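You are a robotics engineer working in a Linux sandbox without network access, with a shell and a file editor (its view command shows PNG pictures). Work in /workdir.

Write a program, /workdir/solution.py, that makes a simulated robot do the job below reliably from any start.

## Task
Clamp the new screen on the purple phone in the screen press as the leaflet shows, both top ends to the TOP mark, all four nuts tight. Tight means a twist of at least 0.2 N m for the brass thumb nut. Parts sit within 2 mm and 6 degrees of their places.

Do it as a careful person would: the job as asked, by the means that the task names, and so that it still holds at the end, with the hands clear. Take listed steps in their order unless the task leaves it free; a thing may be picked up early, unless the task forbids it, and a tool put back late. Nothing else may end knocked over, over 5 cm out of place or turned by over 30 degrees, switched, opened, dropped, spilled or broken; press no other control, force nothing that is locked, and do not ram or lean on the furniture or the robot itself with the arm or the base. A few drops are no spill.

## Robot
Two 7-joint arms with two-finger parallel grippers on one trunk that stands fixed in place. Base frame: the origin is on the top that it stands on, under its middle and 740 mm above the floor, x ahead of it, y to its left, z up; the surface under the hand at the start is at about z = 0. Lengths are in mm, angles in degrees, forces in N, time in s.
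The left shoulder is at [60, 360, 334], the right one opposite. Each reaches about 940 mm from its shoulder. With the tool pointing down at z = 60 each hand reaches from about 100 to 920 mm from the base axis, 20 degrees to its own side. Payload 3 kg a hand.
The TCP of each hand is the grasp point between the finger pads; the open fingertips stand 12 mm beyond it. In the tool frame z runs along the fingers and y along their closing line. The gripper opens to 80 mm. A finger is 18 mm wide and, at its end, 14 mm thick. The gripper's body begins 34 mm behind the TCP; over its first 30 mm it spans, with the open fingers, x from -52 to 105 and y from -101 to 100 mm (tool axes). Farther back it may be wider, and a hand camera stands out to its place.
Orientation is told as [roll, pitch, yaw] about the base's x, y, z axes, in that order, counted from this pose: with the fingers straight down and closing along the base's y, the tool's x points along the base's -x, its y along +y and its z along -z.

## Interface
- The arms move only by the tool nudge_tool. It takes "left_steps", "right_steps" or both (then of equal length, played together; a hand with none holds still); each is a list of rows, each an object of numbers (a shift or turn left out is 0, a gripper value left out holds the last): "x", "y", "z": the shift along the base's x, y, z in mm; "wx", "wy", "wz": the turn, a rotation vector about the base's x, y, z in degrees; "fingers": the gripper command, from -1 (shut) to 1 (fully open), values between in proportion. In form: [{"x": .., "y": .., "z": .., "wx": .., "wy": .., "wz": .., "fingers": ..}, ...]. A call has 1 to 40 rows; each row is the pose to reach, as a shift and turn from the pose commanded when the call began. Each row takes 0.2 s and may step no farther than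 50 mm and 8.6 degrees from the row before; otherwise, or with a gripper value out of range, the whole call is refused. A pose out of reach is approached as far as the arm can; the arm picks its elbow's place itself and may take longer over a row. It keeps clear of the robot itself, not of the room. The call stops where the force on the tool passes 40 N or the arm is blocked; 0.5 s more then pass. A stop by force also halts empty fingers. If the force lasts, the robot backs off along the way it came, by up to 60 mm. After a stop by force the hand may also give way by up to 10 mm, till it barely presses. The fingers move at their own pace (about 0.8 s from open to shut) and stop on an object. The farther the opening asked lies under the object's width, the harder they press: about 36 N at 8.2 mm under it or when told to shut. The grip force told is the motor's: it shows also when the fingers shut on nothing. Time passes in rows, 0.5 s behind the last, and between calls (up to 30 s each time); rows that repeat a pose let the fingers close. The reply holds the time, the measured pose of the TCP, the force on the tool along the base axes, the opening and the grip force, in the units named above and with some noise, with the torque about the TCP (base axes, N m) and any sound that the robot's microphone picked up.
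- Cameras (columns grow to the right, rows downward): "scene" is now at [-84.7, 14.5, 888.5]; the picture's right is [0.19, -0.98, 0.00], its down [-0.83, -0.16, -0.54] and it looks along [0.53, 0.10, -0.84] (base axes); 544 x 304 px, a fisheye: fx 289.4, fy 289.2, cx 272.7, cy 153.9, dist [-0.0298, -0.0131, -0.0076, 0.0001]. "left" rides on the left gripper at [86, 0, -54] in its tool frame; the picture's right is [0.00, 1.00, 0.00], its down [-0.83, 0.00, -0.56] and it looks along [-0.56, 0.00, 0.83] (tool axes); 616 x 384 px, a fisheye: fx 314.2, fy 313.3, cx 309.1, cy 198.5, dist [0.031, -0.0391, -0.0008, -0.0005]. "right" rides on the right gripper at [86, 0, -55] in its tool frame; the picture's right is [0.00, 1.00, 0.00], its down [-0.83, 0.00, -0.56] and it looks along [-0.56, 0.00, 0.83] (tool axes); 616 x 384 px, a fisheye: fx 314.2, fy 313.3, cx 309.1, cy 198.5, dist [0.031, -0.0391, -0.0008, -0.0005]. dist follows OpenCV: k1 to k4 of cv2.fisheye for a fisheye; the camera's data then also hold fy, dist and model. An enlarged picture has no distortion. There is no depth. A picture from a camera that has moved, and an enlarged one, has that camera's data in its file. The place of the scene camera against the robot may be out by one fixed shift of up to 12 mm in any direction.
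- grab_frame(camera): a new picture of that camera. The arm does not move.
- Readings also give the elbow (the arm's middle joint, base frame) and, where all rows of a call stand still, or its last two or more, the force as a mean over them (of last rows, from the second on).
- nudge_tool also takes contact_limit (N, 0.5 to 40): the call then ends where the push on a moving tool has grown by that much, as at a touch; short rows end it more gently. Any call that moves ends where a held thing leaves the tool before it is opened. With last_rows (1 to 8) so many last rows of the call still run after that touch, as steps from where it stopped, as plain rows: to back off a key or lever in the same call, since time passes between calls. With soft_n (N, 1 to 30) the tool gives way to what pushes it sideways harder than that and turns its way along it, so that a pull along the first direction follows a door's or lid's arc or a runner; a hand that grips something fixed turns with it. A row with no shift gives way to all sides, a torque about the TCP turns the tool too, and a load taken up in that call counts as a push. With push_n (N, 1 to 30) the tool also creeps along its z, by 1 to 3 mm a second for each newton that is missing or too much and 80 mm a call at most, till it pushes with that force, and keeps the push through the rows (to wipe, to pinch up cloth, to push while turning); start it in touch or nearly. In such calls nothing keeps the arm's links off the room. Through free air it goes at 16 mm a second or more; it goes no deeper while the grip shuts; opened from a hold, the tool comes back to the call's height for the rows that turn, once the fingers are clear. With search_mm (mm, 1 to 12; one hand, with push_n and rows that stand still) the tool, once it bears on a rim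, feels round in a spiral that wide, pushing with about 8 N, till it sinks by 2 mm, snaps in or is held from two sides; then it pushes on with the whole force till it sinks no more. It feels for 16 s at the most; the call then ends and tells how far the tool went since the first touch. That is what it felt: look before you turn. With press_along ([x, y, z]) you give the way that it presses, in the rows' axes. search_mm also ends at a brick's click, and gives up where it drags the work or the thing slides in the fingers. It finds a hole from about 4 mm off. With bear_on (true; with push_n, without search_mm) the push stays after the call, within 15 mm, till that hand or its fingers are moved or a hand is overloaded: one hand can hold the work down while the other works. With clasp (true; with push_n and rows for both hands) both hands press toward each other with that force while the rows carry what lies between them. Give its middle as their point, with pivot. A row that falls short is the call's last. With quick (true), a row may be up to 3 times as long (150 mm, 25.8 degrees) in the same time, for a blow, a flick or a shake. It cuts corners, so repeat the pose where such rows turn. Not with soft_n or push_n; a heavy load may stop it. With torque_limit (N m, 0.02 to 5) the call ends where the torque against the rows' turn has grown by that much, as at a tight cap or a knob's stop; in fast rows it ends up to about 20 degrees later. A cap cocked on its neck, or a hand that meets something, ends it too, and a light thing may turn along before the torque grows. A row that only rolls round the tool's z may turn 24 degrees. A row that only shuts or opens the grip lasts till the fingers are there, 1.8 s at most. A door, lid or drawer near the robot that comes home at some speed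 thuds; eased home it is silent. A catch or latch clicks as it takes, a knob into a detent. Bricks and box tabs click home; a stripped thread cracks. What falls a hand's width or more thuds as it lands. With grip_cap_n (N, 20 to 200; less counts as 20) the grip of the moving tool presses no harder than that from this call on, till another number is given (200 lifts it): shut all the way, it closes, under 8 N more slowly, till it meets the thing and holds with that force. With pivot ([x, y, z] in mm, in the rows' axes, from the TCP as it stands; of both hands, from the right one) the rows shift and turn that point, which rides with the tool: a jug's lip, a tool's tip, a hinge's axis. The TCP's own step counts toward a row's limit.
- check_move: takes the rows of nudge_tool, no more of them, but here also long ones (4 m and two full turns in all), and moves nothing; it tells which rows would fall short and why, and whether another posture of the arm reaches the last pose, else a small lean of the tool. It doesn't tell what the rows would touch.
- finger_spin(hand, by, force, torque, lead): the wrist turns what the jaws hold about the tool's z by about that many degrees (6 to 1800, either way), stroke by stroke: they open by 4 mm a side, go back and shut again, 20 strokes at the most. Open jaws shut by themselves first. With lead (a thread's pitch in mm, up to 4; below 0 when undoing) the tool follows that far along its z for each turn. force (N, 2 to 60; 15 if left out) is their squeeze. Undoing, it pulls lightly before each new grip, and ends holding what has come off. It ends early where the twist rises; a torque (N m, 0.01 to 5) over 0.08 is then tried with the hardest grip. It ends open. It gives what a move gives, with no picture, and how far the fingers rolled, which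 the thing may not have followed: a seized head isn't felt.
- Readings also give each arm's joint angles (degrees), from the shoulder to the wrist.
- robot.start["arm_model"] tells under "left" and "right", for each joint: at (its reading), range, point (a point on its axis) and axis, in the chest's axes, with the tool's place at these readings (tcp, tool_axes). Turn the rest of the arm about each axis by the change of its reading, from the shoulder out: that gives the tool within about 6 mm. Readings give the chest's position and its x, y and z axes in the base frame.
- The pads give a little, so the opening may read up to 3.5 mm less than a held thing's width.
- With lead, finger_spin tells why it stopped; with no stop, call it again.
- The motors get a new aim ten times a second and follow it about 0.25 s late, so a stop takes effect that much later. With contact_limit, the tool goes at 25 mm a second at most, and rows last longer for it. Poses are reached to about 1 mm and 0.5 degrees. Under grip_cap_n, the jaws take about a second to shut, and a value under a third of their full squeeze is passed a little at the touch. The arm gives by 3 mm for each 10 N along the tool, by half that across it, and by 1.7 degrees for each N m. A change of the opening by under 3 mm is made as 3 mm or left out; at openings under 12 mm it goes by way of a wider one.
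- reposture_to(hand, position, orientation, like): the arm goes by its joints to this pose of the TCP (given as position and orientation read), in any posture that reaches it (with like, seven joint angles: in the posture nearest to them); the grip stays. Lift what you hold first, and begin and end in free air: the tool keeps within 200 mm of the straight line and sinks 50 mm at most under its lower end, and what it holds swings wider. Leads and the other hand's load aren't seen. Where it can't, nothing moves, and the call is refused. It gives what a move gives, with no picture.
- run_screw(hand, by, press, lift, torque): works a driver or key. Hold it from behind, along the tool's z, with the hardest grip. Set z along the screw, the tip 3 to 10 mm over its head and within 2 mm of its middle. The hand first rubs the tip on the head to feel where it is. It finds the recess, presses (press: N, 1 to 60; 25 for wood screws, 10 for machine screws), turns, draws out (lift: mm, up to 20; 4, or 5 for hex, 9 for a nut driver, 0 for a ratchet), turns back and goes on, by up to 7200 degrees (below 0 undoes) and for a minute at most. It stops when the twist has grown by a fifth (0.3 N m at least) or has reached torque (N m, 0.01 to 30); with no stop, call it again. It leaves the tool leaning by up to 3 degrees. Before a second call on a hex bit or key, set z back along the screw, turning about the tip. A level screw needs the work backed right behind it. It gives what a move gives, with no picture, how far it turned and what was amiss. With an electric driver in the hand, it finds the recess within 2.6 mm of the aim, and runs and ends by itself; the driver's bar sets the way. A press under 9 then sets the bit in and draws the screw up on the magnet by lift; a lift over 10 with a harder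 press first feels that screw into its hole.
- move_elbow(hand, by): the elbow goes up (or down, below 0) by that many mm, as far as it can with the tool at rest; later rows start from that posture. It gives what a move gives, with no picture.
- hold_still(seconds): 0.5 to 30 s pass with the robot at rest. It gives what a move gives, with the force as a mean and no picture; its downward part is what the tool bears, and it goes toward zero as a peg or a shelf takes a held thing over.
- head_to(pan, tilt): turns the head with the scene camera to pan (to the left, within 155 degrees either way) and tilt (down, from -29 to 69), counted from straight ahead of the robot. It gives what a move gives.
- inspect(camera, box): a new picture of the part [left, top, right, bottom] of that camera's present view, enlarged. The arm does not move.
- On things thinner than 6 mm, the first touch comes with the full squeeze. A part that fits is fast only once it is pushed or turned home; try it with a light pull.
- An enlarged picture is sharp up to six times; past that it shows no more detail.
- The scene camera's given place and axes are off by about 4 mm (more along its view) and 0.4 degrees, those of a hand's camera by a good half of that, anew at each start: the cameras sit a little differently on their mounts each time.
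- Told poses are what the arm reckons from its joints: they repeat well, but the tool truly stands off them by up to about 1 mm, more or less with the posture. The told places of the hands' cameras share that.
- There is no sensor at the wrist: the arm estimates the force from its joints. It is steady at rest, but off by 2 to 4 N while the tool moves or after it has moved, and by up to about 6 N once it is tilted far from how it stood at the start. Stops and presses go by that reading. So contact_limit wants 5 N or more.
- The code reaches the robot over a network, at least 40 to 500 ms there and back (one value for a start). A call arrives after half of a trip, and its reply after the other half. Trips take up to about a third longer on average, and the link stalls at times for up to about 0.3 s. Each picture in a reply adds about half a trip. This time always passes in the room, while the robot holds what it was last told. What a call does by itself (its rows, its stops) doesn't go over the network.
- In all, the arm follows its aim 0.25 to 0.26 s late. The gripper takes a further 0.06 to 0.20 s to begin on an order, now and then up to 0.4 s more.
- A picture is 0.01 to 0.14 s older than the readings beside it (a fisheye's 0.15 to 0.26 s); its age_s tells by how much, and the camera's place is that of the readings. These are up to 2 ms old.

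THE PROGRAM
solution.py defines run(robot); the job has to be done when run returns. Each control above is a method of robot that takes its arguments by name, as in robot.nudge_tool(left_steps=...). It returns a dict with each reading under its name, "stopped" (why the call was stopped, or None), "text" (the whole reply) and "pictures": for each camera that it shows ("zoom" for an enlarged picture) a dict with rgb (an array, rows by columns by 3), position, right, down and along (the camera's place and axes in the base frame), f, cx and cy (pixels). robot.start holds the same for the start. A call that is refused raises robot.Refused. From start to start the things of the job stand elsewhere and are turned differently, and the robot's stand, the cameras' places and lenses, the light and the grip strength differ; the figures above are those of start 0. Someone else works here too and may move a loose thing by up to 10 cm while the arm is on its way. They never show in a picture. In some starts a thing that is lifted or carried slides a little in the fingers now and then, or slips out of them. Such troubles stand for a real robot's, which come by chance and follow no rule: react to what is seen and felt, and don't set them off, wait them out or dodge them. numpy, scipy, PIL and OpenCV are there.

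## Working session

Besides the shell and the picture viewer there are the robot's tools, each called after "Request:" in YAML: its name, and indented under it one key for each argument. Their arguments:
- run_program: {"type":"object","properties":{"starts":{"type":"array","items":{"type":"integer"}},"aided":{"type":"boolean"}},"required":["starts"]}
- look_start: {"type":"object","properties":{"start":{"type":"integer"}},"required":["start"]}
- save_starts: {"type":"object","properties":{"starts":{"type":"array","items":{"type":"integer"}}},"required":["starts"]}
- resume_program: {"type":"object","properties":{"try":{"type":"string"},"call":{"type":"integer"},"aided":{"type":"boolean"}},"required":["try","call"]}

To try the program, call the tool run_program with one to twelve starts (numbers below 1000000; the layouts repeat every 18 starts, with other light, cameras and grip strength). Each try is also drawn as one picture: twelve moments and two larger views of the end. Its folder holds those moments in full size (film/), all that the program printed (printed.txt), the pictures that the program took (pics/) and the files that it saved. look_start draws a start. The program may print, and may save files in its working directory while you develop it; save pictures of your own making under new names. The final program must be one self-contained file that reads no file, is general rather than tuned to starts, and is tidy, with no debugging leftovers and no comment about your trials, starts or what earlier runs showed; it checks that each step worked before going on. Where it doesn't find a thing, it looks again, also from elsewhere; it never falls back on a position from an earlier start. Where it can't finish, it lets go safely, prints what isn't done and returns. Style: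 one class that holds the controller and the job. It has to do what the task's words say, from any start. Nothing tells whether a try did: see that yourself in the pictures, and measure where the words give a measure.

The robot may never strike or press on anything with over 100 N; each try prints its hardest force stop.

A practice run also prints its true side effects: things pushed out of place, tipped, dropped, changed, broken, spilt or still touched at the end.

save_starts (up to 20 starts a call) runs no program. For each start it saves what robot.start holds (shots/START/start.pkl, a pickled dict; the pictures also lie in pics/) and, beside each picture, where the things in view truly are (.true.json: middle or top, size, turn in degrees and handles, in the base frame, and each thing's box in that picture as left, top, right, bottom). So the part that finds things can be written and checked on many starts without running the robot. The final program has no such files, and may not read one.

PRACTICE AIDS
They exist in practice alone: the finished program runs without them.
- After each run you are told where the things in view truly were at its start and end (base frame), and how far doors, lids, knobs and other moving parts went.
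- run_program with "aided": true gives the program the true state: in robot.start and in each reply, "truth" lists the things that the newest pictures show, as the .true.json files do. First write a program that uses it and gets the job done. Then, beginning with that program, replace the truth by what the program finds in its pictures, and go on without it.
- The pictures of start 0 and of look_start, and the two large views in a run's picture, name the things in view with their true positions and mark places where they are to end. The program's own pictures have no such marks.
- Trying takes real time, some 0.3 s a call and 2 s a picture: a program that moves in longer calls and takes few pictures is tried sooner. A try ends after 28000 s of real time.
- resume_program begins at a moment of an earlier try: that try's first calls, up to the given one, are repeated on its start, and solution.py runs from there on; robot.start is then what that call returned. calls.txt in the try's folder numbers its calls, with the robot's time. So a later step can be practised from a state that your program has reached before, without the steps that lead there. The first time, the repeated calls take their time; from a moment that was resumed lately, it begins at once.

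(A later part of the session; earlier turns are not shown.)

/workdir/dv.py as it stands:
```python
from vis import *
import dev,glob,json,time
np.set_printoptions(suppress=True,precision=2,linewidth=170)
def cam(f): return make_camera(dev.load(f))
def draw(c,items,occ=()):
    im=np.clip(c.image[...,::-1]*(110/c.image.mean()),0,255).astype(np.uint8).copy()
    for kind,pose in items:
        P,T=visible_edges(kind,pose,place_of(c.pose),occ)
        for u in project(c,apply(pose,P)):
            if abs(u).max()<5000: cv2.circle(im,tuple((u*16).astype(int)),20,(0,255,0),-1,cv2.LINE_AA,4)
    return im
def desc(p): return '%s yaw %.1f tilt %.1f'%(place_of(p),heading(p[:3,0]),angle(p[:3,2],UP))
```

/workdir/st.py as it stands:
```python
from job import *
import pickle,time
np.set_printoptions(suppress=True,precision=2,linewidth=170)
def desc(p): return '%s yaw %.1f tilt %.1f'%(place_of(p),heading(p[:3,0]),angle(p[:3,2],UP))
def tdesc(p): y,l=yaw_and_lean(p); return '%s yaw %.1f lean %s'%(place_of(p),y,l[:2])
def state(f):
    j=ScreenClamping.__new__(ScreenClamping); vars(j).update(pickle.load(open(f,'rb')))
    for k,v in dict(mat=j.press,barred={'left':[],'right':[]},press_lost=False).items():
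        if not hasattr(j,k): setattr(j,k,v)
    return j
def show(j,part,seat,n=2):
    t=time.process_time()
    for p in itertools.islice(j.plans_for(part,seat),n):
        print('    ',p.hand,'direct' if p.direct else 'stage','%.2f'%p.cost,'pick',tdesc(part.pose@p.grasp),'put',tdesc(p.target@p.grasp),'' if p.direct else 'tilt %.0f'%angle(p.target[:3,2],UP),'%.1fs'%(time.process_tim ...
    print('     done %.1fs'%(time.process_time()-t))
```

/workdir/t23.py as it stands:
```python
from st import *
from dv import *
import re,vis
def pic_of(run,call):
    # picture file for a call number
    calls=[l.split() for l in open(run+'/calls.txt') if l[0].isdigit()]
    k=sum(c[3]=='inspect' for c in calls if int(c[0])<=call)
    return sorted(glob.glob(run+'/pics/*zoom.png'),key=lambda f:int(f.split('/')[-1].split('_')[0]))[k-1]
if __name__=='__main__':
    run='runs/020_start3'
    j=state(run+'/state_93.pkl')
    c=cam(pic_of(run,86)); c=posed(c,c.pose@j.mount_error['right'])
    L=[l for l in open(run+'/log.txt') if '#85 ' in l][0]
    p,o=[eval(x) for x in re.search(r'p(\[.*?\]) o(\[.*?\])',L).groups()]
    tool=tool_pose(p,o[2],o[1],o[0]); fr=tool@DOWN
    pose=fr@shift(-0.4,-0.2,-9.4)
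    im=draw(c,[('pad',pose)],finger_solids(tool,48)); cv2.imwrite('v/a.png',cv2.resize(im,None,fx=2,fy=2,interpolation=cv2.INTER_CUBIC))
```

```bash
cd /workdir && grep -h "grip_cap_n': 22" runs/020_start*/log.txt | grep -o " w[0-9.]* g[0-9]*" | tr '\n' ' '; echo; sed -n '258,335p' runs/020_start14/log.txt | cut -c1-200 | grep -v "^  fit\|inspect"
```

```text
 w62.9 g20  w48.2 g18  w63.0 g19  w48.0 g19  w48.0 g20  w47.9 g22  w63.1 g20  w47.9 g18  w63.0 g20  w48.3 g20  w63.0 g18  w48.1 g18  w63.0 g23  w47.9 g23  w63.0 g21  w48.0 g20  w63.0 g22  w47.7 g22  w63.2 g19  w48.1 g19  w63.1 g18  w48.3 g18  w62.9 g20  w47.8 g22 
INHAND sleeve d[-0.   -0.07  0.51] r[ 0.09  0.6  -0.03] now [ -0.21   0.01 -11.96] yaw -29.9 tilt 0.5
PRESS d[-0.28  0.03  0.21] r[ 0.04  0.12 -0.02]
   #165 t218 nudge_tool r  p[210.7, -3.2, 87.2] o[0.2, -0.4, 0.1] F[-1.3, 0.4, 0.2] w12.8 g29 el[121, -263, 640] q7=75 q4=158
   #166 t226 nudge_tool r {'contact_limit': 8} p[211.5, -2.3, 38.4] o[0.2, -0.4, 0.1] F[-1.9, -0.5, 0.6] w12.8 g29 el[157, -221, 613] q7=86 q4=155 STOP stopped in row 34 (right hand): F changed by as 
FELT d[0.65 0.74 1.64] r[-0.05 -0.02  0.18]
   #167 t227 nudge_tool r  p[210.6, -2.8, 38.4] o[0.2, -0.4, 0.1] F[-0.4, -1.0, 0.6] w20.8 g0 el[157, -221, 613] q7=86 q4=155
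   #168 t230 nudge_tool r  p[210.9, -3.1, 94.8] o[0.2, -0.4, 0.1] F[-1.4, -0.1, 0.1] w20.8 g0 el[114, -269, 643] q7=72 q4=158
   #170 t231 nudge_tool r  p[211.0, -3.3, 110.9] o[-0.2, 0.1, 0.1] F[-0.4, -2.0, 1.1] w79.8 g0 el[97, -281, 649] q7=68 q4=158
SEAT sleeve d[-0.94 -0.04  0.75] r[-0.    0.11  0.  ]
===== install ['sleeve', array([-38.,  52.])] call 171
   #173 t234 nudge_tool r  p[460.0, 14.5, 101.4] o[-0.2, 0.0, 0.1] F[-0.3, -1.3, -0.6] w79.8 g0 el[222, -251, 595] q7=51 q4=127
STOCK 0.8s 
     sleeve [459.06  14.49   6.74] yaw -1.9 tilt 89.1 1.04 TRUE [459.0, 15.0, 7.0] yaw -92.0 tilt 90
PLAN True sleeve staging right cost 12.84 pick [458.83  14.49  13.37] yaw -1.9 lean [-0.07 -2.  ] put [427.77 -24.94  16.81] yaw 0.0 lean [ 0. -2.]
   #178 t240 nudge_tool r  p[457.2, 14.6, 49.6] o[0.1, -2.1, -2.1] F[-0.2, 0.0, 1.8] w21.4 g0 el[242, -229, 571] q7=57 q4=128
   #180 t244 nudge_tool r {'contact_limit': 8} p[458.5, 14.9, 14.4] o[0.2, -2.5, -2.0] F[-2.2, -0.6, 2.7] w21.4 g0 el[257, -214, 550] q7=59 q4=126
FELT d[-0.1   0.54  0.45] r[ 0.18 -0.51 -0.11]
   #181 t245 nudge_tool r {'grip_cap_n': 200} p[458.5, 14.3, 14.9] o[0.2, -2.1, -2.0] F[-2.6, -1.0, 3.6] w12.4 g29 el[258, -215, 550] q7=58 q4=126
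   #182 t247 nudge_tool r  p[458.5, 14.2, 59.8] o[0.1, -1.9, -2.0] F[0.9, -1.8, -0.6] w12.4 g30 el[238, -233, 577] q7=56 q4=128
   #184 t249 nudge_tool r  p[427.5, -24.9, 31.5] o[0.2, -2.0, 0.0] F[0.1, -0.9, 0.7] w12.2 g29 el[237, -237, 579] q7=56 q4=136
   #185 t252 nudge_tool r {'contact_limit': 6} p[428.1, -24.5, 17.9] o[0.2, -2.0, 0.0] F[-0.7, -1.2, -0.4] w12.2 g29 el[244, -230, 570] q7=57 q4=136 STOP stopped in row 10 (right hand): F changed by a
FELT d[0.43 0.5  1.14] r[0.   0.1  0.12]
   #186 t254 nudge_tool r  p[428.1, -24.5, 17.9] o[0.2, -2.0, 0.0] F[-0.7, -1.3, -0.3] w21.2 g0 el[244, -230, 570] q7=57 q4=136
   #187 t256 nudge_tool r  p[427.0, -25.0, 95.1] o[0.3, -2.0, 0.0] F[-1.5, -0.8, 1.1] w21.2 g0 el[200, -264, 613] q7=52 q4=139
   #189 t260 nudge_tool r  p[428.7, -24.3, 105.5] o[-0.2, 0.1, 0.0] F[1.0, -0.3, 1.2] w80.0 g0 el[197, -268, 616] q7=49 q4=138
STOCK 1.0s 
     sleeve [429.06 -24.62   9.72] yaw -0.1 tilt 88.7 1.04 TRUE [429.0, -24.0, 9.0] yaw -90.0 tilt 90
PLAN True sleeve staging right cost 13.01 pick [428.83 -24.62  16.28] yaw -0.1 lean [-0. -2.] put [427.77 -24.94  16.81] yaw 0.0 lean [ 0. -2.]
   #194 t266 nudge_tool r  p[427.8, -24.7, 48.8] o[0.0, -2.1, -0.1] F[0.2, 0.4, 0.6] w21.4 g0 el[227, -244, 589] q7=56 q4=137
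   #196 t270 nudge_tool r {'contact_limit': 8} p[428.7, -24.6, 16.1] o[0.0, -2.1, -0.1] F[-0.1, -0.7, 2.0] w21.4 g0 el[244, -228, 569] q7=57 q4=135
FELT d[-0.18  0.06 -0.11] r[-0.   -0.1   0.02]
   #197 t271 nudge_tool r {'grip_cap_n': 200} p[428.6, -24.6, 16.2] o[0.0, -2.2, -0.1] F[0.1, -0.7, 2.1] w12.4 g29 el[244, -228, 569] q7=57 q4=135
   #198 t273 nudge_tool r  p[429.0, -24.6, 58.6] o[0.0, -2.2, -0.1] F[-0.5, 0.2, 0.8] w12.4 g28 el[222, -248, 594] q7=55 q4=137
   #200 t276 nudge_tool r  p[427.4, -24.9, 30.9] o[0.0, -2.1, -0.1] F[-0.9, 0.0, 0.6] w12.4 g29 el[236, -235, 579] q7=56 q4=136
   #201 t278 nudge_tool r {'contact_limit': 6} p[428.2, -24.6, 16.2] o[0.0, -2.2, -0.1] F[0.0, -0.2, 2.0] w12.4 g29 el[244, -227, 569] q7=57 q4=135
FELT d[0.71 0.28 0.41] r[-0.    0.   -0.12]
   #202 t280 nudge_tool r  p[427.6, -24.9, 16.0] o[0.0, -2.2, -0.1] F[-0.5, -0.4, 1.7] w21.2 g0 el[244, -227, 569] q7=57 q4=136
   #203 t282 nudge_tool r  p[426.7, -24.9, 95.0] o[0.0, -2.1, -0.1] F[-1.9, 0.6, 1.1] w21.2 g0 el[199, -263, 613] q7=52 q4=139
   #205 t287 nudge_tool r  p[427.4, -24.9, 104.7] o[0.0, 0.0, -0.2] F[-0.2, 0.2, 1.3] w79.8 g0 el[196, -267, 616] q7=48 q4=138
STOCK 1.2s 
     sleeve [428.01 -24.73   9.7 ] yaw -0.1 tilt 88.6 1.03 TRUE [428.0, -25.0, 9.0] yaw -90.0 tilt 90
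PLAN True sleeve staging right cost 13.10 pick [428.23 -24.73  16.24] yaw -0.1 lean [0. 2.] put [428.23 -24.94  16.81] yaw 0.0 lean [-0.  2.]
   #210 t293 nudge_tool r  p[429.6, -24.6, 49.3] o[-0.1, 1.9, -0.1] F[-1.2, -1.0, 0.7] w21.0 g0 el[233, -248, 587] q7=49 q4=135
   #212 t297 nudge_tool r {'contact_limit': 8} p[428.5, -24.7, 16.2] o[-0.1, 1.8, -0.1] F[-0.6, 0.1, 0.2] w21.0 g0 el[250, -234, 568] q7=51 q4=134
FELT d[0.11 0.08 0.31] r[-0.1  -0.2   0.04]
   #213 t298 nudge_tool r {'grip_cap_n': 200} p[428.4, -24.8, 16.1] o[-0.1, 1.8, -0.1] F[-0.5, 0.4, 0.0] w12.4 g29 el[250, -234, 568] q7=51 q4=134
   #214 t300 nudge_tool r  p[428.3, -24.7, 59.2] o[-0.1, 1.9, -0.1] F[-1.5, -0.1, 1.3] w12.4 g29 el[226, -251, 593] q7=49 q4=136
   #216 t302 nudge_tool r  p[428.5, -25.0, 30.9] o[-0.1, 1.9, -0.1] F[-0.8, -1.2, 0.6] w12.4 g29 el[242, -240, 577] q7=50 q4=135
   #217 t305 nudge_tool r {'contact_limit': 6} p[428.6, -24.8, 16.4] o[-0.1, 1.8, -0.1] F[-0.1, -0.4, 0.6] w12.4 g29 el[249, -234, 568] q7=50 q4=134
FELT d[0.36 0.16 0.38] r[-0.    0.   -0.14]
   #218 t306 nudge_tool r  p[428.5, -25.0, 15.6] o[-0.1, 1.8, -0.1] F[-0.6, 0.8, -0.2] w21.2 g0 el[250, -233, 567] q7=50 q4=134
   #219 t309 nudge_tool r  p[429.0, -25.3, 95.0] o[-0.1, 1.9, -0.1] F[1.1, 0.2, 0.2] w21.2 g0 el[204, -265, 611] q7=47 q4=137
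   #221 t311 nudge_tool r  p[428.1, -24.6, 103.5] o[-0.1, 0.1, -0.1] F[-1.1, 0.0, 1.2] w79.8 g0 el[196, -266, 616] q7=48 q4=138
STOCK 1.1s 
     sleeve [427.85 -24.71   9.86] yaw -0.2 tilt 88.8 1.02 TRUE [428.0, -25.0, 9.0] yaw -90.0 tilt 90
PLAN True sleeve staging right cost 12.69 pick [428.08 -24.71  16.43] yaw -0.2 lean [0.01 2.  ] put [428.23 -24.94  16.81] yaw 0.0 lean [-0.  2.]
   #226 t317 nudge_tool r  p[429.1, -24.3, 48.9] o[-0.2, 2.0, -0.1] F[-0.6, -1.0, 0.4] w21.4 g0 el[236, -250, 587] q7=50 q4=135
   #228 t321 nudge_tool r {'contact_limit': 8} p[427.7, -24.6, 16.2] o[-0.2, 2.0, -0.1] F[-0.5, -0.1, 1.5] w21.4 g0 el[252, -237, 567] q7=52 q4=134
```

```bash
cd /workdir && grep -n "staging" runs/020_start2/log.txt runs/020_start13/log.txt runs/020_start11/log.txt runs/020_start1/log.txt runs/020_start7/log.txt | cut -c1-200; grep "staging" runs/020_start5/log.txt | head -4 | cut -c1-200;  sed -n 160,190p runs/020_start2/log.txt | cut -c1-170
```

```text
runs/020_start2/log.txt:288:PLAN True sleeve staging right cost 11.43 pick [466.61 251.35  14.16] yaw 8.3 lean [ 0.29 -1.98] put [427.01  35.14  16.81] yaw -0.0 lean [-0. -2.]
runs/020_start2/log.txt:306:PLAN True sleeve staging right cost 7.63 pick [422.09  34.58  20.37] yaw -0.4 lean [ -0.17 -26.  ] put [419.64 170.14  21.95] yaw 180.0 lean [  0.   -49.57]
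runs/020_start13/log.txt:249:PLAN True sleeve staging right cost 11.39 pick [513.71 -18.52  14.17] yaw 0.3 lean [ 0.01 -2.  ] put [434.11 134.1   16.81] yaw -0.0 lean [-0. -2.]
runs/020_start13/log.txt:263:PLAN True sleeve staging right cost 12.00 pick [513.78 -18.43  13.76] yaw 0.4 lean [ 0.01 -2.  ] put [434.11 134.1   16.81] yaw 0.0 lean [ 0. -2.]
runs/020_start13/log.txt:277:PLAN True sleeve staging right cost 11.56 pick [513.74 -18.36  13.96] yaw 0.4 lean [ 0.02 -2.  ] put [434.11 134.1   16.81] yaw 0.0 lean [ 0. -2.]
runs/020_start13/log.txt:291:PLAN True sleeve staging right cost 11.83 pick [513.84 -18.43  13.84] yaw 0.4 lean [ 0.01 -2.  ] put [434.11 134.1   16.81] yaw 0.0 lean [ 0. -2.]
runs/020_start13/log.txt:305:PLAN True sleeve staging right cost 11.50 pick [513.76 -18.23  13.99] yaw 0.5 lean [ 0.02 -2.  ] put [434.11 134.1   16.81] yaw -0.0 lean [-0. -2.]
runs/020_start13/log.txt:324:PLAN True sleeve staging right cost 8.42 pick [429.84 134.27  19.23] yaw -0.4 lean [ -0.17 -26.  ] put [426.7  134.1   21.94] yaw 180.0 lean [  0.   -49.26]
runs/020_start11/log.txt:340:PLAN True bar staging left cost 8.55 pick [156.9  -61.13  30.75] yaw 145.8 lean [-0.44 -3.01] put [ 257.25 -112.15   28.43] yaw -150.0 lean [29.44 17.  ]
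runs/020_start7/log.txt:810:PLAN True nut staging right cost 0.24 pick [ 436.23 -400.03   18.16] yaw -13.5 lean [ 0.15 -0.38] put [433.02  84.51  18.16] yaw 0.0 lean [ 0.24 -0.34]
runs/020_start7/log.txt:840:PLAN True nut staging right cost 0.25 pick [433.2   84.63  17.64] yaw -1.5 lean [-0.01 -0.22] put [433.24  84.84  17.64] yaw 0.1 lean [-0.01 -0.22]
runs/020_start7/log.txt:870:PLAN True nut staging right cost 0.26 pick [433.07  85.04  17.56] yaw -2.9 lean [-0.03 -0.17] put [433.14  84.59  17.56] yaw 0.1 lean [-0.02 -0.17]
runs/020_start7/log.txt:913:PLAN True nut staging right cost 0.25 pick [433.67  84.82  17.82] yaw -167.6 lean [-0.07 -0.4 ] put [448.45 159.9   17.82] yaw -164.9 lean [-0.05 -0.41]
runs/020_start7/log.txt:943:PLAN True nut staging right cost 0.22 pick [447.91 160.38  18.3 ] yaw 171.3 lean [0.07 0.43] put [178.09  70.08  15.3 ] yaw 179.8 lean [0.   0.43]
runs/020_start7/log.txt:973:PLAN True nut staging right cost 0.24 pick [177.81  70.2   14.98] yaw 175.5 lean [-0.1   0.12] put [433.07  84.99  17.98] yaw 179.7 lean [-0.1   0.11]
runs/020_start7/log.txt:1006:PLAN True nut staging right cost 0.25 pick [433.9   84.22  17.7 ] yaw 178.4 lean [0.13 0.04] put [433.87  84.83  17.7 ] yaw 179.9 lean [0.13 0.04]
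PLAN True sleeve staging right cost 11.24 pick [460.42 228.    14.6 ] yaw -9.0 lean [0.31 1.98] put [427.76  34.54  16.81] yaw 0.0 lean [-0.  2.]
PLAN True sleeve staging right cost 12.11 pick [428.67  35.58  16.71] yaw -0.8 lean [0.03 2.  ] put [427.76  34.54  16.81] yaw 0.0 lean [-0.  2.]
PLAN True sleeve staging right cost 11.80 pick [428.32  34.11  16.85] yaw -0.3 lean [0.01 2.  ] put [427.76  34.54  16.81] yaw 0.0 lean [-0.  2.]
PLAN True sleeve staging right cost 11.99 pick [428.33  35.15  16.76] yaw 0.0 lean [-0.  2.] put [427.76  34.54  16.81] yaw 0.0 lean [-0.  2.]
SEAT pad d[ 0.1  -0.21  0.55] r[-0.1   1.11 -0.11]
===== install ['sleeve', array([38., 52.])] call 93
   #95 t134 nudge_tool r  p[444.4, 155.1, 106.0] o[0.0, 0.0, 15.2] F[-1.0, -1.1, 0.0] w80.0 g0 el[258, -206, 543] q7=52 q4=105
   #96 inspect {'camera': 'right', 'box': [198, 65, 418, 285]}
STOCK 0.4s 
     sleeve [441.47 154.5   14.03] yaw 3.3 tilt 0.0 1.09 TRUE [442.0, 154.0, 14.0] yaw 49.0 tilt 0
PLAN True sleeve direct right cost 0.15 pick [441.47 154.5   26.33] yaw 3.3 lean [ 0. -0.] put [314.21  -2.76  38.3 ] yaw -0.1 lean [-0. -0.]
   #100 t137 nudge_tool r  p[441.4, 155.0, 49.7] o[-0.1, -0.1, 3.1] F[-0.4, 0.7, 0.1] w41.2 g0 el[270, -188, 515] q7=66 q4=104
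   #101 inspect {'camera': 'right', 'box': [235, 179, 379, 323]}
  fit sight_again sleeve 0.51 d[-0.19 -0.05  0.41] r[0. 0. 0.]
  fit sight_again sleeve 0.05 d[-0.19  0.53 -0.  ] r[-0. -0. -0.]
PRINT the sleeve has moved
===== recover call 101
   #103 t141 nudge_tool r  p[441.3, 154.4, 124.9] o[-0.1, -0.1, 3.1] F[-1.5, 1.2, -0.4] w21.0 g0 el[248, -209, 554] q7=63 q4=106
   #105 t143 nudge_tool r  p[441.9, 154.2, 109.2] o[-0.1, -0.1, 0.0] F[-1.6, -1.7, 1.6] w80.0 g0 el[251, -203, 547] q7=66 q4=106
   #106 inspect {'camera': 'right', 'box': [199, 65, 419, 284]}
STOCK 0.6s
   #108 t146 nudge_tool r  p[441.4, 154.4, 204.2] o[-0.1, -0.1, 0.0] F[1.1, -1.3, -0.1] w80.0 g0 el[221, -226, 585] q7=63 q4=105
   #109 inspect {'camera': 'right', 'box': [127, 0, 491, 364]}
STOCK 4.0s 
     sleeve [466.65 251.47   6.2 ] yaw 7.0 tilt 89.2 0.80 TRUE [468.0, 251.0, 7.0] yaw -82.0 tilt 90 
     sleeve [381.1   78.34  14.  ] yaw 64.5 tilt 0.0 0.99 TRUE [382.0, 78.0, 14.0] yaw 132.0 tilt 0 
     sleeve [388.99  23.62  14.  ] yaw -54.1 tilt 0.0 1.00 TRUE [390.0, 23.0, 14.0] yaw 180.0 tilt 0 
     sleeve [415.54 235.68  14.  ] yaw 51.4 tilt 0.0 1.02 TRUE [417.0, 236.0, 14.0] yaw 60.0 tilt 0
PRINT the sleeve is not where it was
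===== recover call 109
   #111 t151 nudge_tool r  p[441.4, 154.3, 209.1] o[-0.2, -0.1, 0.0] F[-0.1, -0.2, -0.2] w80.0 g0 el[219, -227, 586] q7=63 q4=105
   #113 t157 nudge_tool r  p[417.1, 231.8, 113.7] o[0.1, 0.2, 157.5] F[-1.9, -0.9, 1.2] w80.0 g0 el[302, -198, 481] q7=-75 q4=90
   #114 t158 nudge_tool r  p[416.0, 235.5, 108.6] o[0.1, 0.2, 165.1] F[0.9, -0.7, 0.6] w80.0 g0 el[305, -196, 475] q7=-82 q4=90
   #115 inspect {'camera': 'right', 'box': [198, 68, 418, 287]}
STOCK 0.5s 
```

```bash
cd /workdir && sed -n 240,290p runs/020_start13/log.txt | cut -c1-170 | grep -v "inspect"
```

```text
  fit <genexpr> sleeve 0.94 d[ 0.59 -0.5  -0.22] r[-0.08 -0.27 -0.03]
SEAT sleeve d[-0.76  0.13 -0.22] r[-0.07  0.27 -0.03]
===== install ['sleeve', array([-38.,  52.])] call 157
   #159 t257 nudge_tool r  p[500.3, -21.1, 105.8] o[-0.1, -0.1, 22.7] F[0.8, -2.7, 0.7] w80.0 g0 el[245, -282, 591] q7=27 q4=126
   #160 t259 nudge_tool r  p[512.1, -18.8, 106.1] o[-0.1, -0.2, 15.1] F[-1.5, -2.6, 1.4] w80.0 g0 el[249, -278, 587] q7=33 q4=124
STOCK 0.9s 
     sleeve [513.94 -18.52   7.54] yaw 0.3 tilt 89.1 1.07 TRUE [514.0, -18.0, 7.0] yaw -89.0 tilt 90
PLAN True sleeve staging right cost 11.39 pick [513.71 -18.52  14.17] yaw 0.3 lean [ 0.01 -2.  ] put [434.11 134.1   16.81] yaw -0.0 lean [-0. -2.]
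   #165 t265 nudge_tool r  p[512.0, -18.6, 49.4] o[0.1, -2.1, 0.3] F[0.1, -1.3, 1.1] w21.5 g0 el[270, -255, 561] q7=51 q4=123
  fit sight_again sleeve 0.94 d[ 0.25  0.04 -0.57] r[-0.  0.  0.]
  fit sight_again sleeve 0.94 d[-0.04 -0.01  0.01] r[-0.    0.04  0.07]
   #167 t270 nudge_tool r {'contact_limit': 8} p[513.5, -17.9, 15.8] o[0.2, -2.5, 0.4] F[-0.3, -1.3, 2.5] w21.5 g0 el[284, -243, 540] q7=53 q4=122 STOP stopped in row 18 
FELT d[-0.46  0.58  2.2 ] r[ 0.2  -0.5   0.08]
PRINT a finger met something beside the sleeve
===== recover call 167
   #169 t275 nudge_tool r  p[513.7, -18.8, 124.9] o[0.2, -2.3, 0.4] F[1.2, -1.0, 0.2] w21.5 g0 el[232, -274, 598] q7=47 q4=125
   #171 t278 nudge_tool r  p[514.0, -18.7, 102.1] o[-0.2, 0.3, -0.1] F[0.6, -2.0, 0.1] w80.0 g0 el[247, -269, 586] q7=46 q4=123
STOCK 0.8s 
     sleeve [514.01 -18.43   7.15] yaw 0.4 tilt 89.0 1.06 TRUE [514.0, -18.0, 7.0] yaw -89.0 tilt 90
PLAN True sleeve staging right cost 12.00 pick [513.78 -18.43  13.76] yaw 0.4 lean [ 0.01 -2.  ] put [434.11 134.1   16.81] yaw 0.0 lean [ 0. -2.]
   #176 t285 nudge_tool r  p[513.1, -18.5, 49.3] o[-0.3, -1.4, 0.4] F[-0.8, -0.9, 1.6] w21.5 g0 el[270, -253, 560] q7=50 q4=122
  fit sight_again sleeve 0.93 d[-0.07  0.13  0.25] r[-0.  0. -0.]
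  fit sight_again sleeve 0.96 d[ 0.23  0.04 -0.25] r[-0.    0.04  0.01]
   #178 t290 nudge_tool r {'contact_limit': 8} p[513.8, -17.9, 16.3] o[-0.1, -2.2, 0.4] F[-1.7, -2.1, 5.8] w21.5 g0 el[283, -241, 541] q7=52 q4=121
FELT d[0.1  0.41 2.29] r[-0.1  -0.2  -0.01]
PRINT a finger met something beside the sleeve
===== recover call 178
   #180 t294 nudge_tool r  p[514.0, -18.7, 123.0] o[-0.2, -1.6, 0.4] F[0.5, -2.1, 0.3] w21.5 g0 el[233, -272, 597] q7=46 q4=124
   #182 t298 nudge_tool r  p[513.7, -18.8, 100.4] o[0.0, 0.4, -0.1] F[0.9, -2.0, 0.5] w80.0 g0 el[247, -268, 585] q7=46 q4=123
STOCK 1.0s 
     sleeve [513.98 -18.36   7.35] yaw 0.4 tilt 89.0 1.07 TRUE [514.0, -18.0, 7.0] yaw -89.0 tilt 90
PLAN True sleeve staging right cost 11.56 pick [513.74 -18.36  13.96] yaw 0.4 lean [ 0.02 -2.  ] put [434.11 134.1   16.81] yaw 0.0 lean [ 0. -2.]
   #187 t304 nudge_tool r  p[512.6, -18.5, 48.4] o[0.0, -1.8, 0.4] F[-0.2, -1.2, 1.0] w20.5 g0 el[271, -254, 560] q7=51 q4=123
  fit sight_again sleeve 0.94 d[ 0.39  0.02 -0.89] r[-0.  0. -0.]
  fit sight_again sleeve 0.94 d[-0.29  0.    0.24] r[-0.    0.04 -0.01]
   #189 t310 nudge_tool r {'contact_limit': 8} p[514.1, -18.5, 16.5] o[0.1, -2.2, 0.5] F[-0.2, -2.0, 2.3] w20.5 g0 el[284, -243, 541] q7=52 q4=121 STOP stopped in row 19 
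FELT d[-0.03 -0.16  3.43] r[ 0.1  -0.2   0.07]
PRINT a finger met something beside the sleeve
===== recover call 189
   #191 t314 nudge_tool r  p[513.8, -18.9, 124.3] o[0.1, -1.6, 0.5] F[0.3, -1.6, 0.5] w20.5 g0 el[233, -274, 597] q7=46 q4=124
   #193 t318 nudge_tool r  p[514.4, -18.6, 101.0] o[-0.1, 0.2, -0.3] F[0.5, -1.5, 0.8] w80.0 g0 el[248, -269, 585] q7=46 q4=123
STOCK 1.0s 
     sleeve [514.07 -18.43   7.23] yaw 0.4 tilt 89.0 1.07 TRUE [514.0, -18.0, 7.0] yaw -89.0 tilt 90
```

```bash
cd /workdir && cat > pv.py <<'E'
from t23 import *
import sys
# pv.py run call call ... : tile the pictures of those calls
run='runs/'+sys.argv[1]; ims=[]
for n in sys.argv[2:]:
    c=cam(pic_of(run,int(n))); im=np.clip(c.image[...,::-1]*(110/c.image.mean()),0,255).astype(np.uint8); im=cv2.resize(im,(500,500)); cv2.putText(im,n,(5,20),0,.7,(0,0,255),2); ims.append(im)
while len(ims)>3 and len(ims)%3: ims.append(ims[0]*0)
cv2.imwrite('v/a.png',np.vstack([np.hstack(ims[i:i+3]) for i in range(0,len(ims),3)]))
E
python pv.py 020_start13 161 166; sed -n 290,345p runs/020_start13/log.txt | cut -c1-150 | grep -v "inspect\|fit" | tail -38
```

```text
===== recover call 200
   #202 t334 nudge_tool r  p[513.5, -18.9, 125.1] o[0.0, -1.9, 0.1] F[-0.4, -0.7, -1.0] w21.5 g0 el[231, -272, 598] q7=46 q4=125
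   #204 t338 nudge_tool r  p[513.7, -18.4, 101.5] o[-0.1, 0.1, 0.1] F[-0.3, -2.0, 0.8] w80.0 g0 el[246, -267, 586] q7=46 q4=123
STOCK 0.8s 
     sleeve [514.   -18.23   7.38] yaw 0.5 tilt 88.9 1.07 TRUE [514.0, -18.0, 7.0] yaw -89.0 tilt 90
PLAN True sleeve staging right cost 11.50 pick [513.76 -18.23  13.99] yaw 0.5 lean [ 0.02 -2.  ] put [434.11 134.1   16.81] yaw -0.0 lean [-0. -2.]
   #209 t344 nudge_tool r  p[512.6, -18.3, 49.8] o[-0.2, -1.7, 0.4] F[0.5, -2.0, 0.3] w20.5 g0 el[268, -251, 561] q7=49 q4=123
   #211 t349 nudge_tool r {'contact_limit': 8} p[513.6, -17.7, 14.8] o[-0.1, -2.1, 0.5] F[-0.3, -1.4, 4.3] w20.5 g0 el[282, -239, 540] q7=51 q4=121
FELT d[-0.47  0.64  1.43] r[-0.1  -0.1   0.03]
   #212 t350 nudge_tool r {'grip_cap_n': 200} p[513.2, -18.2, 14.5] o[-0.2, -1.9, 0.7] F[-0.3, -0.7, 3.7] w12.3 g33 el[283, -239, 540] q7=51 q4=121
   #213 t352 nudge_tool r  p[514.0, -18.0, 59.0] o[-0.1, -1.6, 0.6] F[1.3, -2.5, 1.0] w12.3 g33 el[264, -253, 566] q7=48 q4=123
   #215 t355 nudge_tool r  p[433.0, 134.1, 32.0] o[-0.3, -1.9, 0.5] F[-0.8, -2.4, 2.3] w12.3 g33 el[253, -177, 524] q7=66 q4=110
   #216 t358 nudge_tool r {'contact_limit': 6} p[432.9, 134.3, 17.6] o[-0.3, -1.9, 0.5] F[0.0, -1.9, 2.5] w12.3 g33 el[256, -172, 515] q7=67 q4=109
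FELT d[-0.34  0.05  0.66] r[-0.1   0.    0.26]
   #217 t360 nudge_tool r  p[432.9, 134.3, 17.6] o[-0.3, -1.9, 0.0] F[0.4, -1.8, 2.1] w21.3 g0 el[256, -171, 515] q7=67 q4=109
   #218 t362 nudge_tool r  p[432.6, 134.1, 95.0] o[-0.3, -1.9, 0.0] F[0.1, -2.9, 1.4] w21.3 g0 el[233, -197, 558] q7=65 q4=112
   #220 t369 nudge_tool r  p[433.8, 134.9, 104.0] o[0.0, 0.3, 156.7] F[0.1, -0.6, 1.1] w79.4 g0 el[297, -253, 532] q7=-78 q4=109
   #221 t370 nudge_tool r  p[434.2, 134.1, 104.8] o[0.1, -0.1, 179.9] F[0.0, -1.1, 0.0] w79.4 g0 el[306, -262, 525] q7=-100 q4=109
STOCK 1.2s 
     sleeve [434.25 134.25  10.18] yaw 179.6 tilt 89.3 0.93 TRUE [434.0, 134.0, 9.0] yaw -90.0 tilt 90
PLAN True sleeve staging right cost 8.42 pick [429.84 134.27  19.23] yaw -0.4 lean [ -0.17 -26.  ] put [426.7  134.1   21.94] yaw 180.0 lean [  0.   -
   #226 t380 nudge_tool r  p[415.0, 134.7, 69.1] o[-11.4, -17.9, 32.7] F[-0.5, -1.4, 2.0] w20.9 g0 el[216, -179, 556] q7=69 q4=117
   #227 t382 nudge_tool r  p[416.2, 133.9, 46.7] o[-0.1, -26.1, -0.3] F[0.5, -0.9, 2.0] w20.9 g0 el[205, -157, 545] q7=110 q4=116
   #229 t386 nudge_tool r {'contact_limit': 8} p[429.8, 134.7, 18.7] o[-0.1, -26.1, -0.3] F[-0.5, -0.9, 1.8] w20.9 g0 el[216, -144, 523] q7=111 q4=113
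FELT d[0.35 0.31 0.19] r[-0.09 -0.1   0.03]
   #230 t388 nudge_tool r {'grip_cap_n': 200} p[429.5, 135.0, 18.9] o[-0.1, -25.7, -0.2] F[-0.2, -1.2, 2.0] w12.3 g33 el[217, -145, 523] q7=111 q4=113
   #231 t390 nudge_tool r  p[429.1, 134.7, 58.3] o[-0.1, -25.7, -0.3] F[0.5, -2.1, 0.9] w12.3 g33 el[208, -162, 548] q7=106 q4=116
   #233 t395 nudge_tool r  p[426.8, 134.2, 79.6] o[-31.8, 33.1, 131.2] F[0.4, -0.7, 2.7] w12.3 g33 el[195, -164, 557] q7=-7 q4=117
   #234 t398 nudge_tool r  p[426.6, 133.6, 35.9] o[0.1, 49.4, -179.6] F[-0.2, -2.0, 3.6] w12.3 g33 el[200, -139, 529] q7=-37 q4=114
   #235 t401 nudge_tool r {'contact_limit': 6} p[426.8, 134.2, 21.7] o[0.0, 49.5, -179.7] F[-1.1, -1.7, 4.7] w12.3 g33 el[204, -133, 519] q7=-35 q4=11
FELT d[0.49 0.71 0.7 ] r[0.11 0.06 0.18]
   #236 t402 nudge_tool r  p[426.5, 134.0, 21.2] o[0.0, 49.5, -179.7] F[-0.8, -1.2, 2.0] w21.3 g0 el[204, -132, 519] q7=-35 q4=113
   #237 t405 nudge_tool r  p[407.7, 133.7, 94.6] o[0.0, 49.5, -179.7] F[-0.5, -3.0, 1.3] w21.3 g0 el[179, -166, 568] q7=-42 q4=120
   #239 t411 nudge_tool r  p[429.9, 134.4, 107.2] o[-4.0, -7.2, 30.0] F[-0.5, -1.2, 1.1] w79.8 g0 el[219, -199, 570] q7=42 q4=115
   #240 t413 nudge_tool r  p[434.3, 134.7, 109.5] o[0.3, -0.1, -0.1] F[0.9, -2.3, 0.4] w79.8 g0 el[224, -198, 565] q7=60 q4=112
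STOCK 0.4s 
     sleeve [432.54 133.81  14.  ] yaw 33.1 tilt 0.0 1.08 TRUE [432.0, 134.0, 14.0] yaw 113.0 tilt 180
PLAN True sleeve direct right cost 0.15 pick [432.54 133.81  26.3 ] yaw -176.9 lean [-0.  0.] put [365.57  22.57  38.3 ] yaw 179.6 lean [0. 0.]
```

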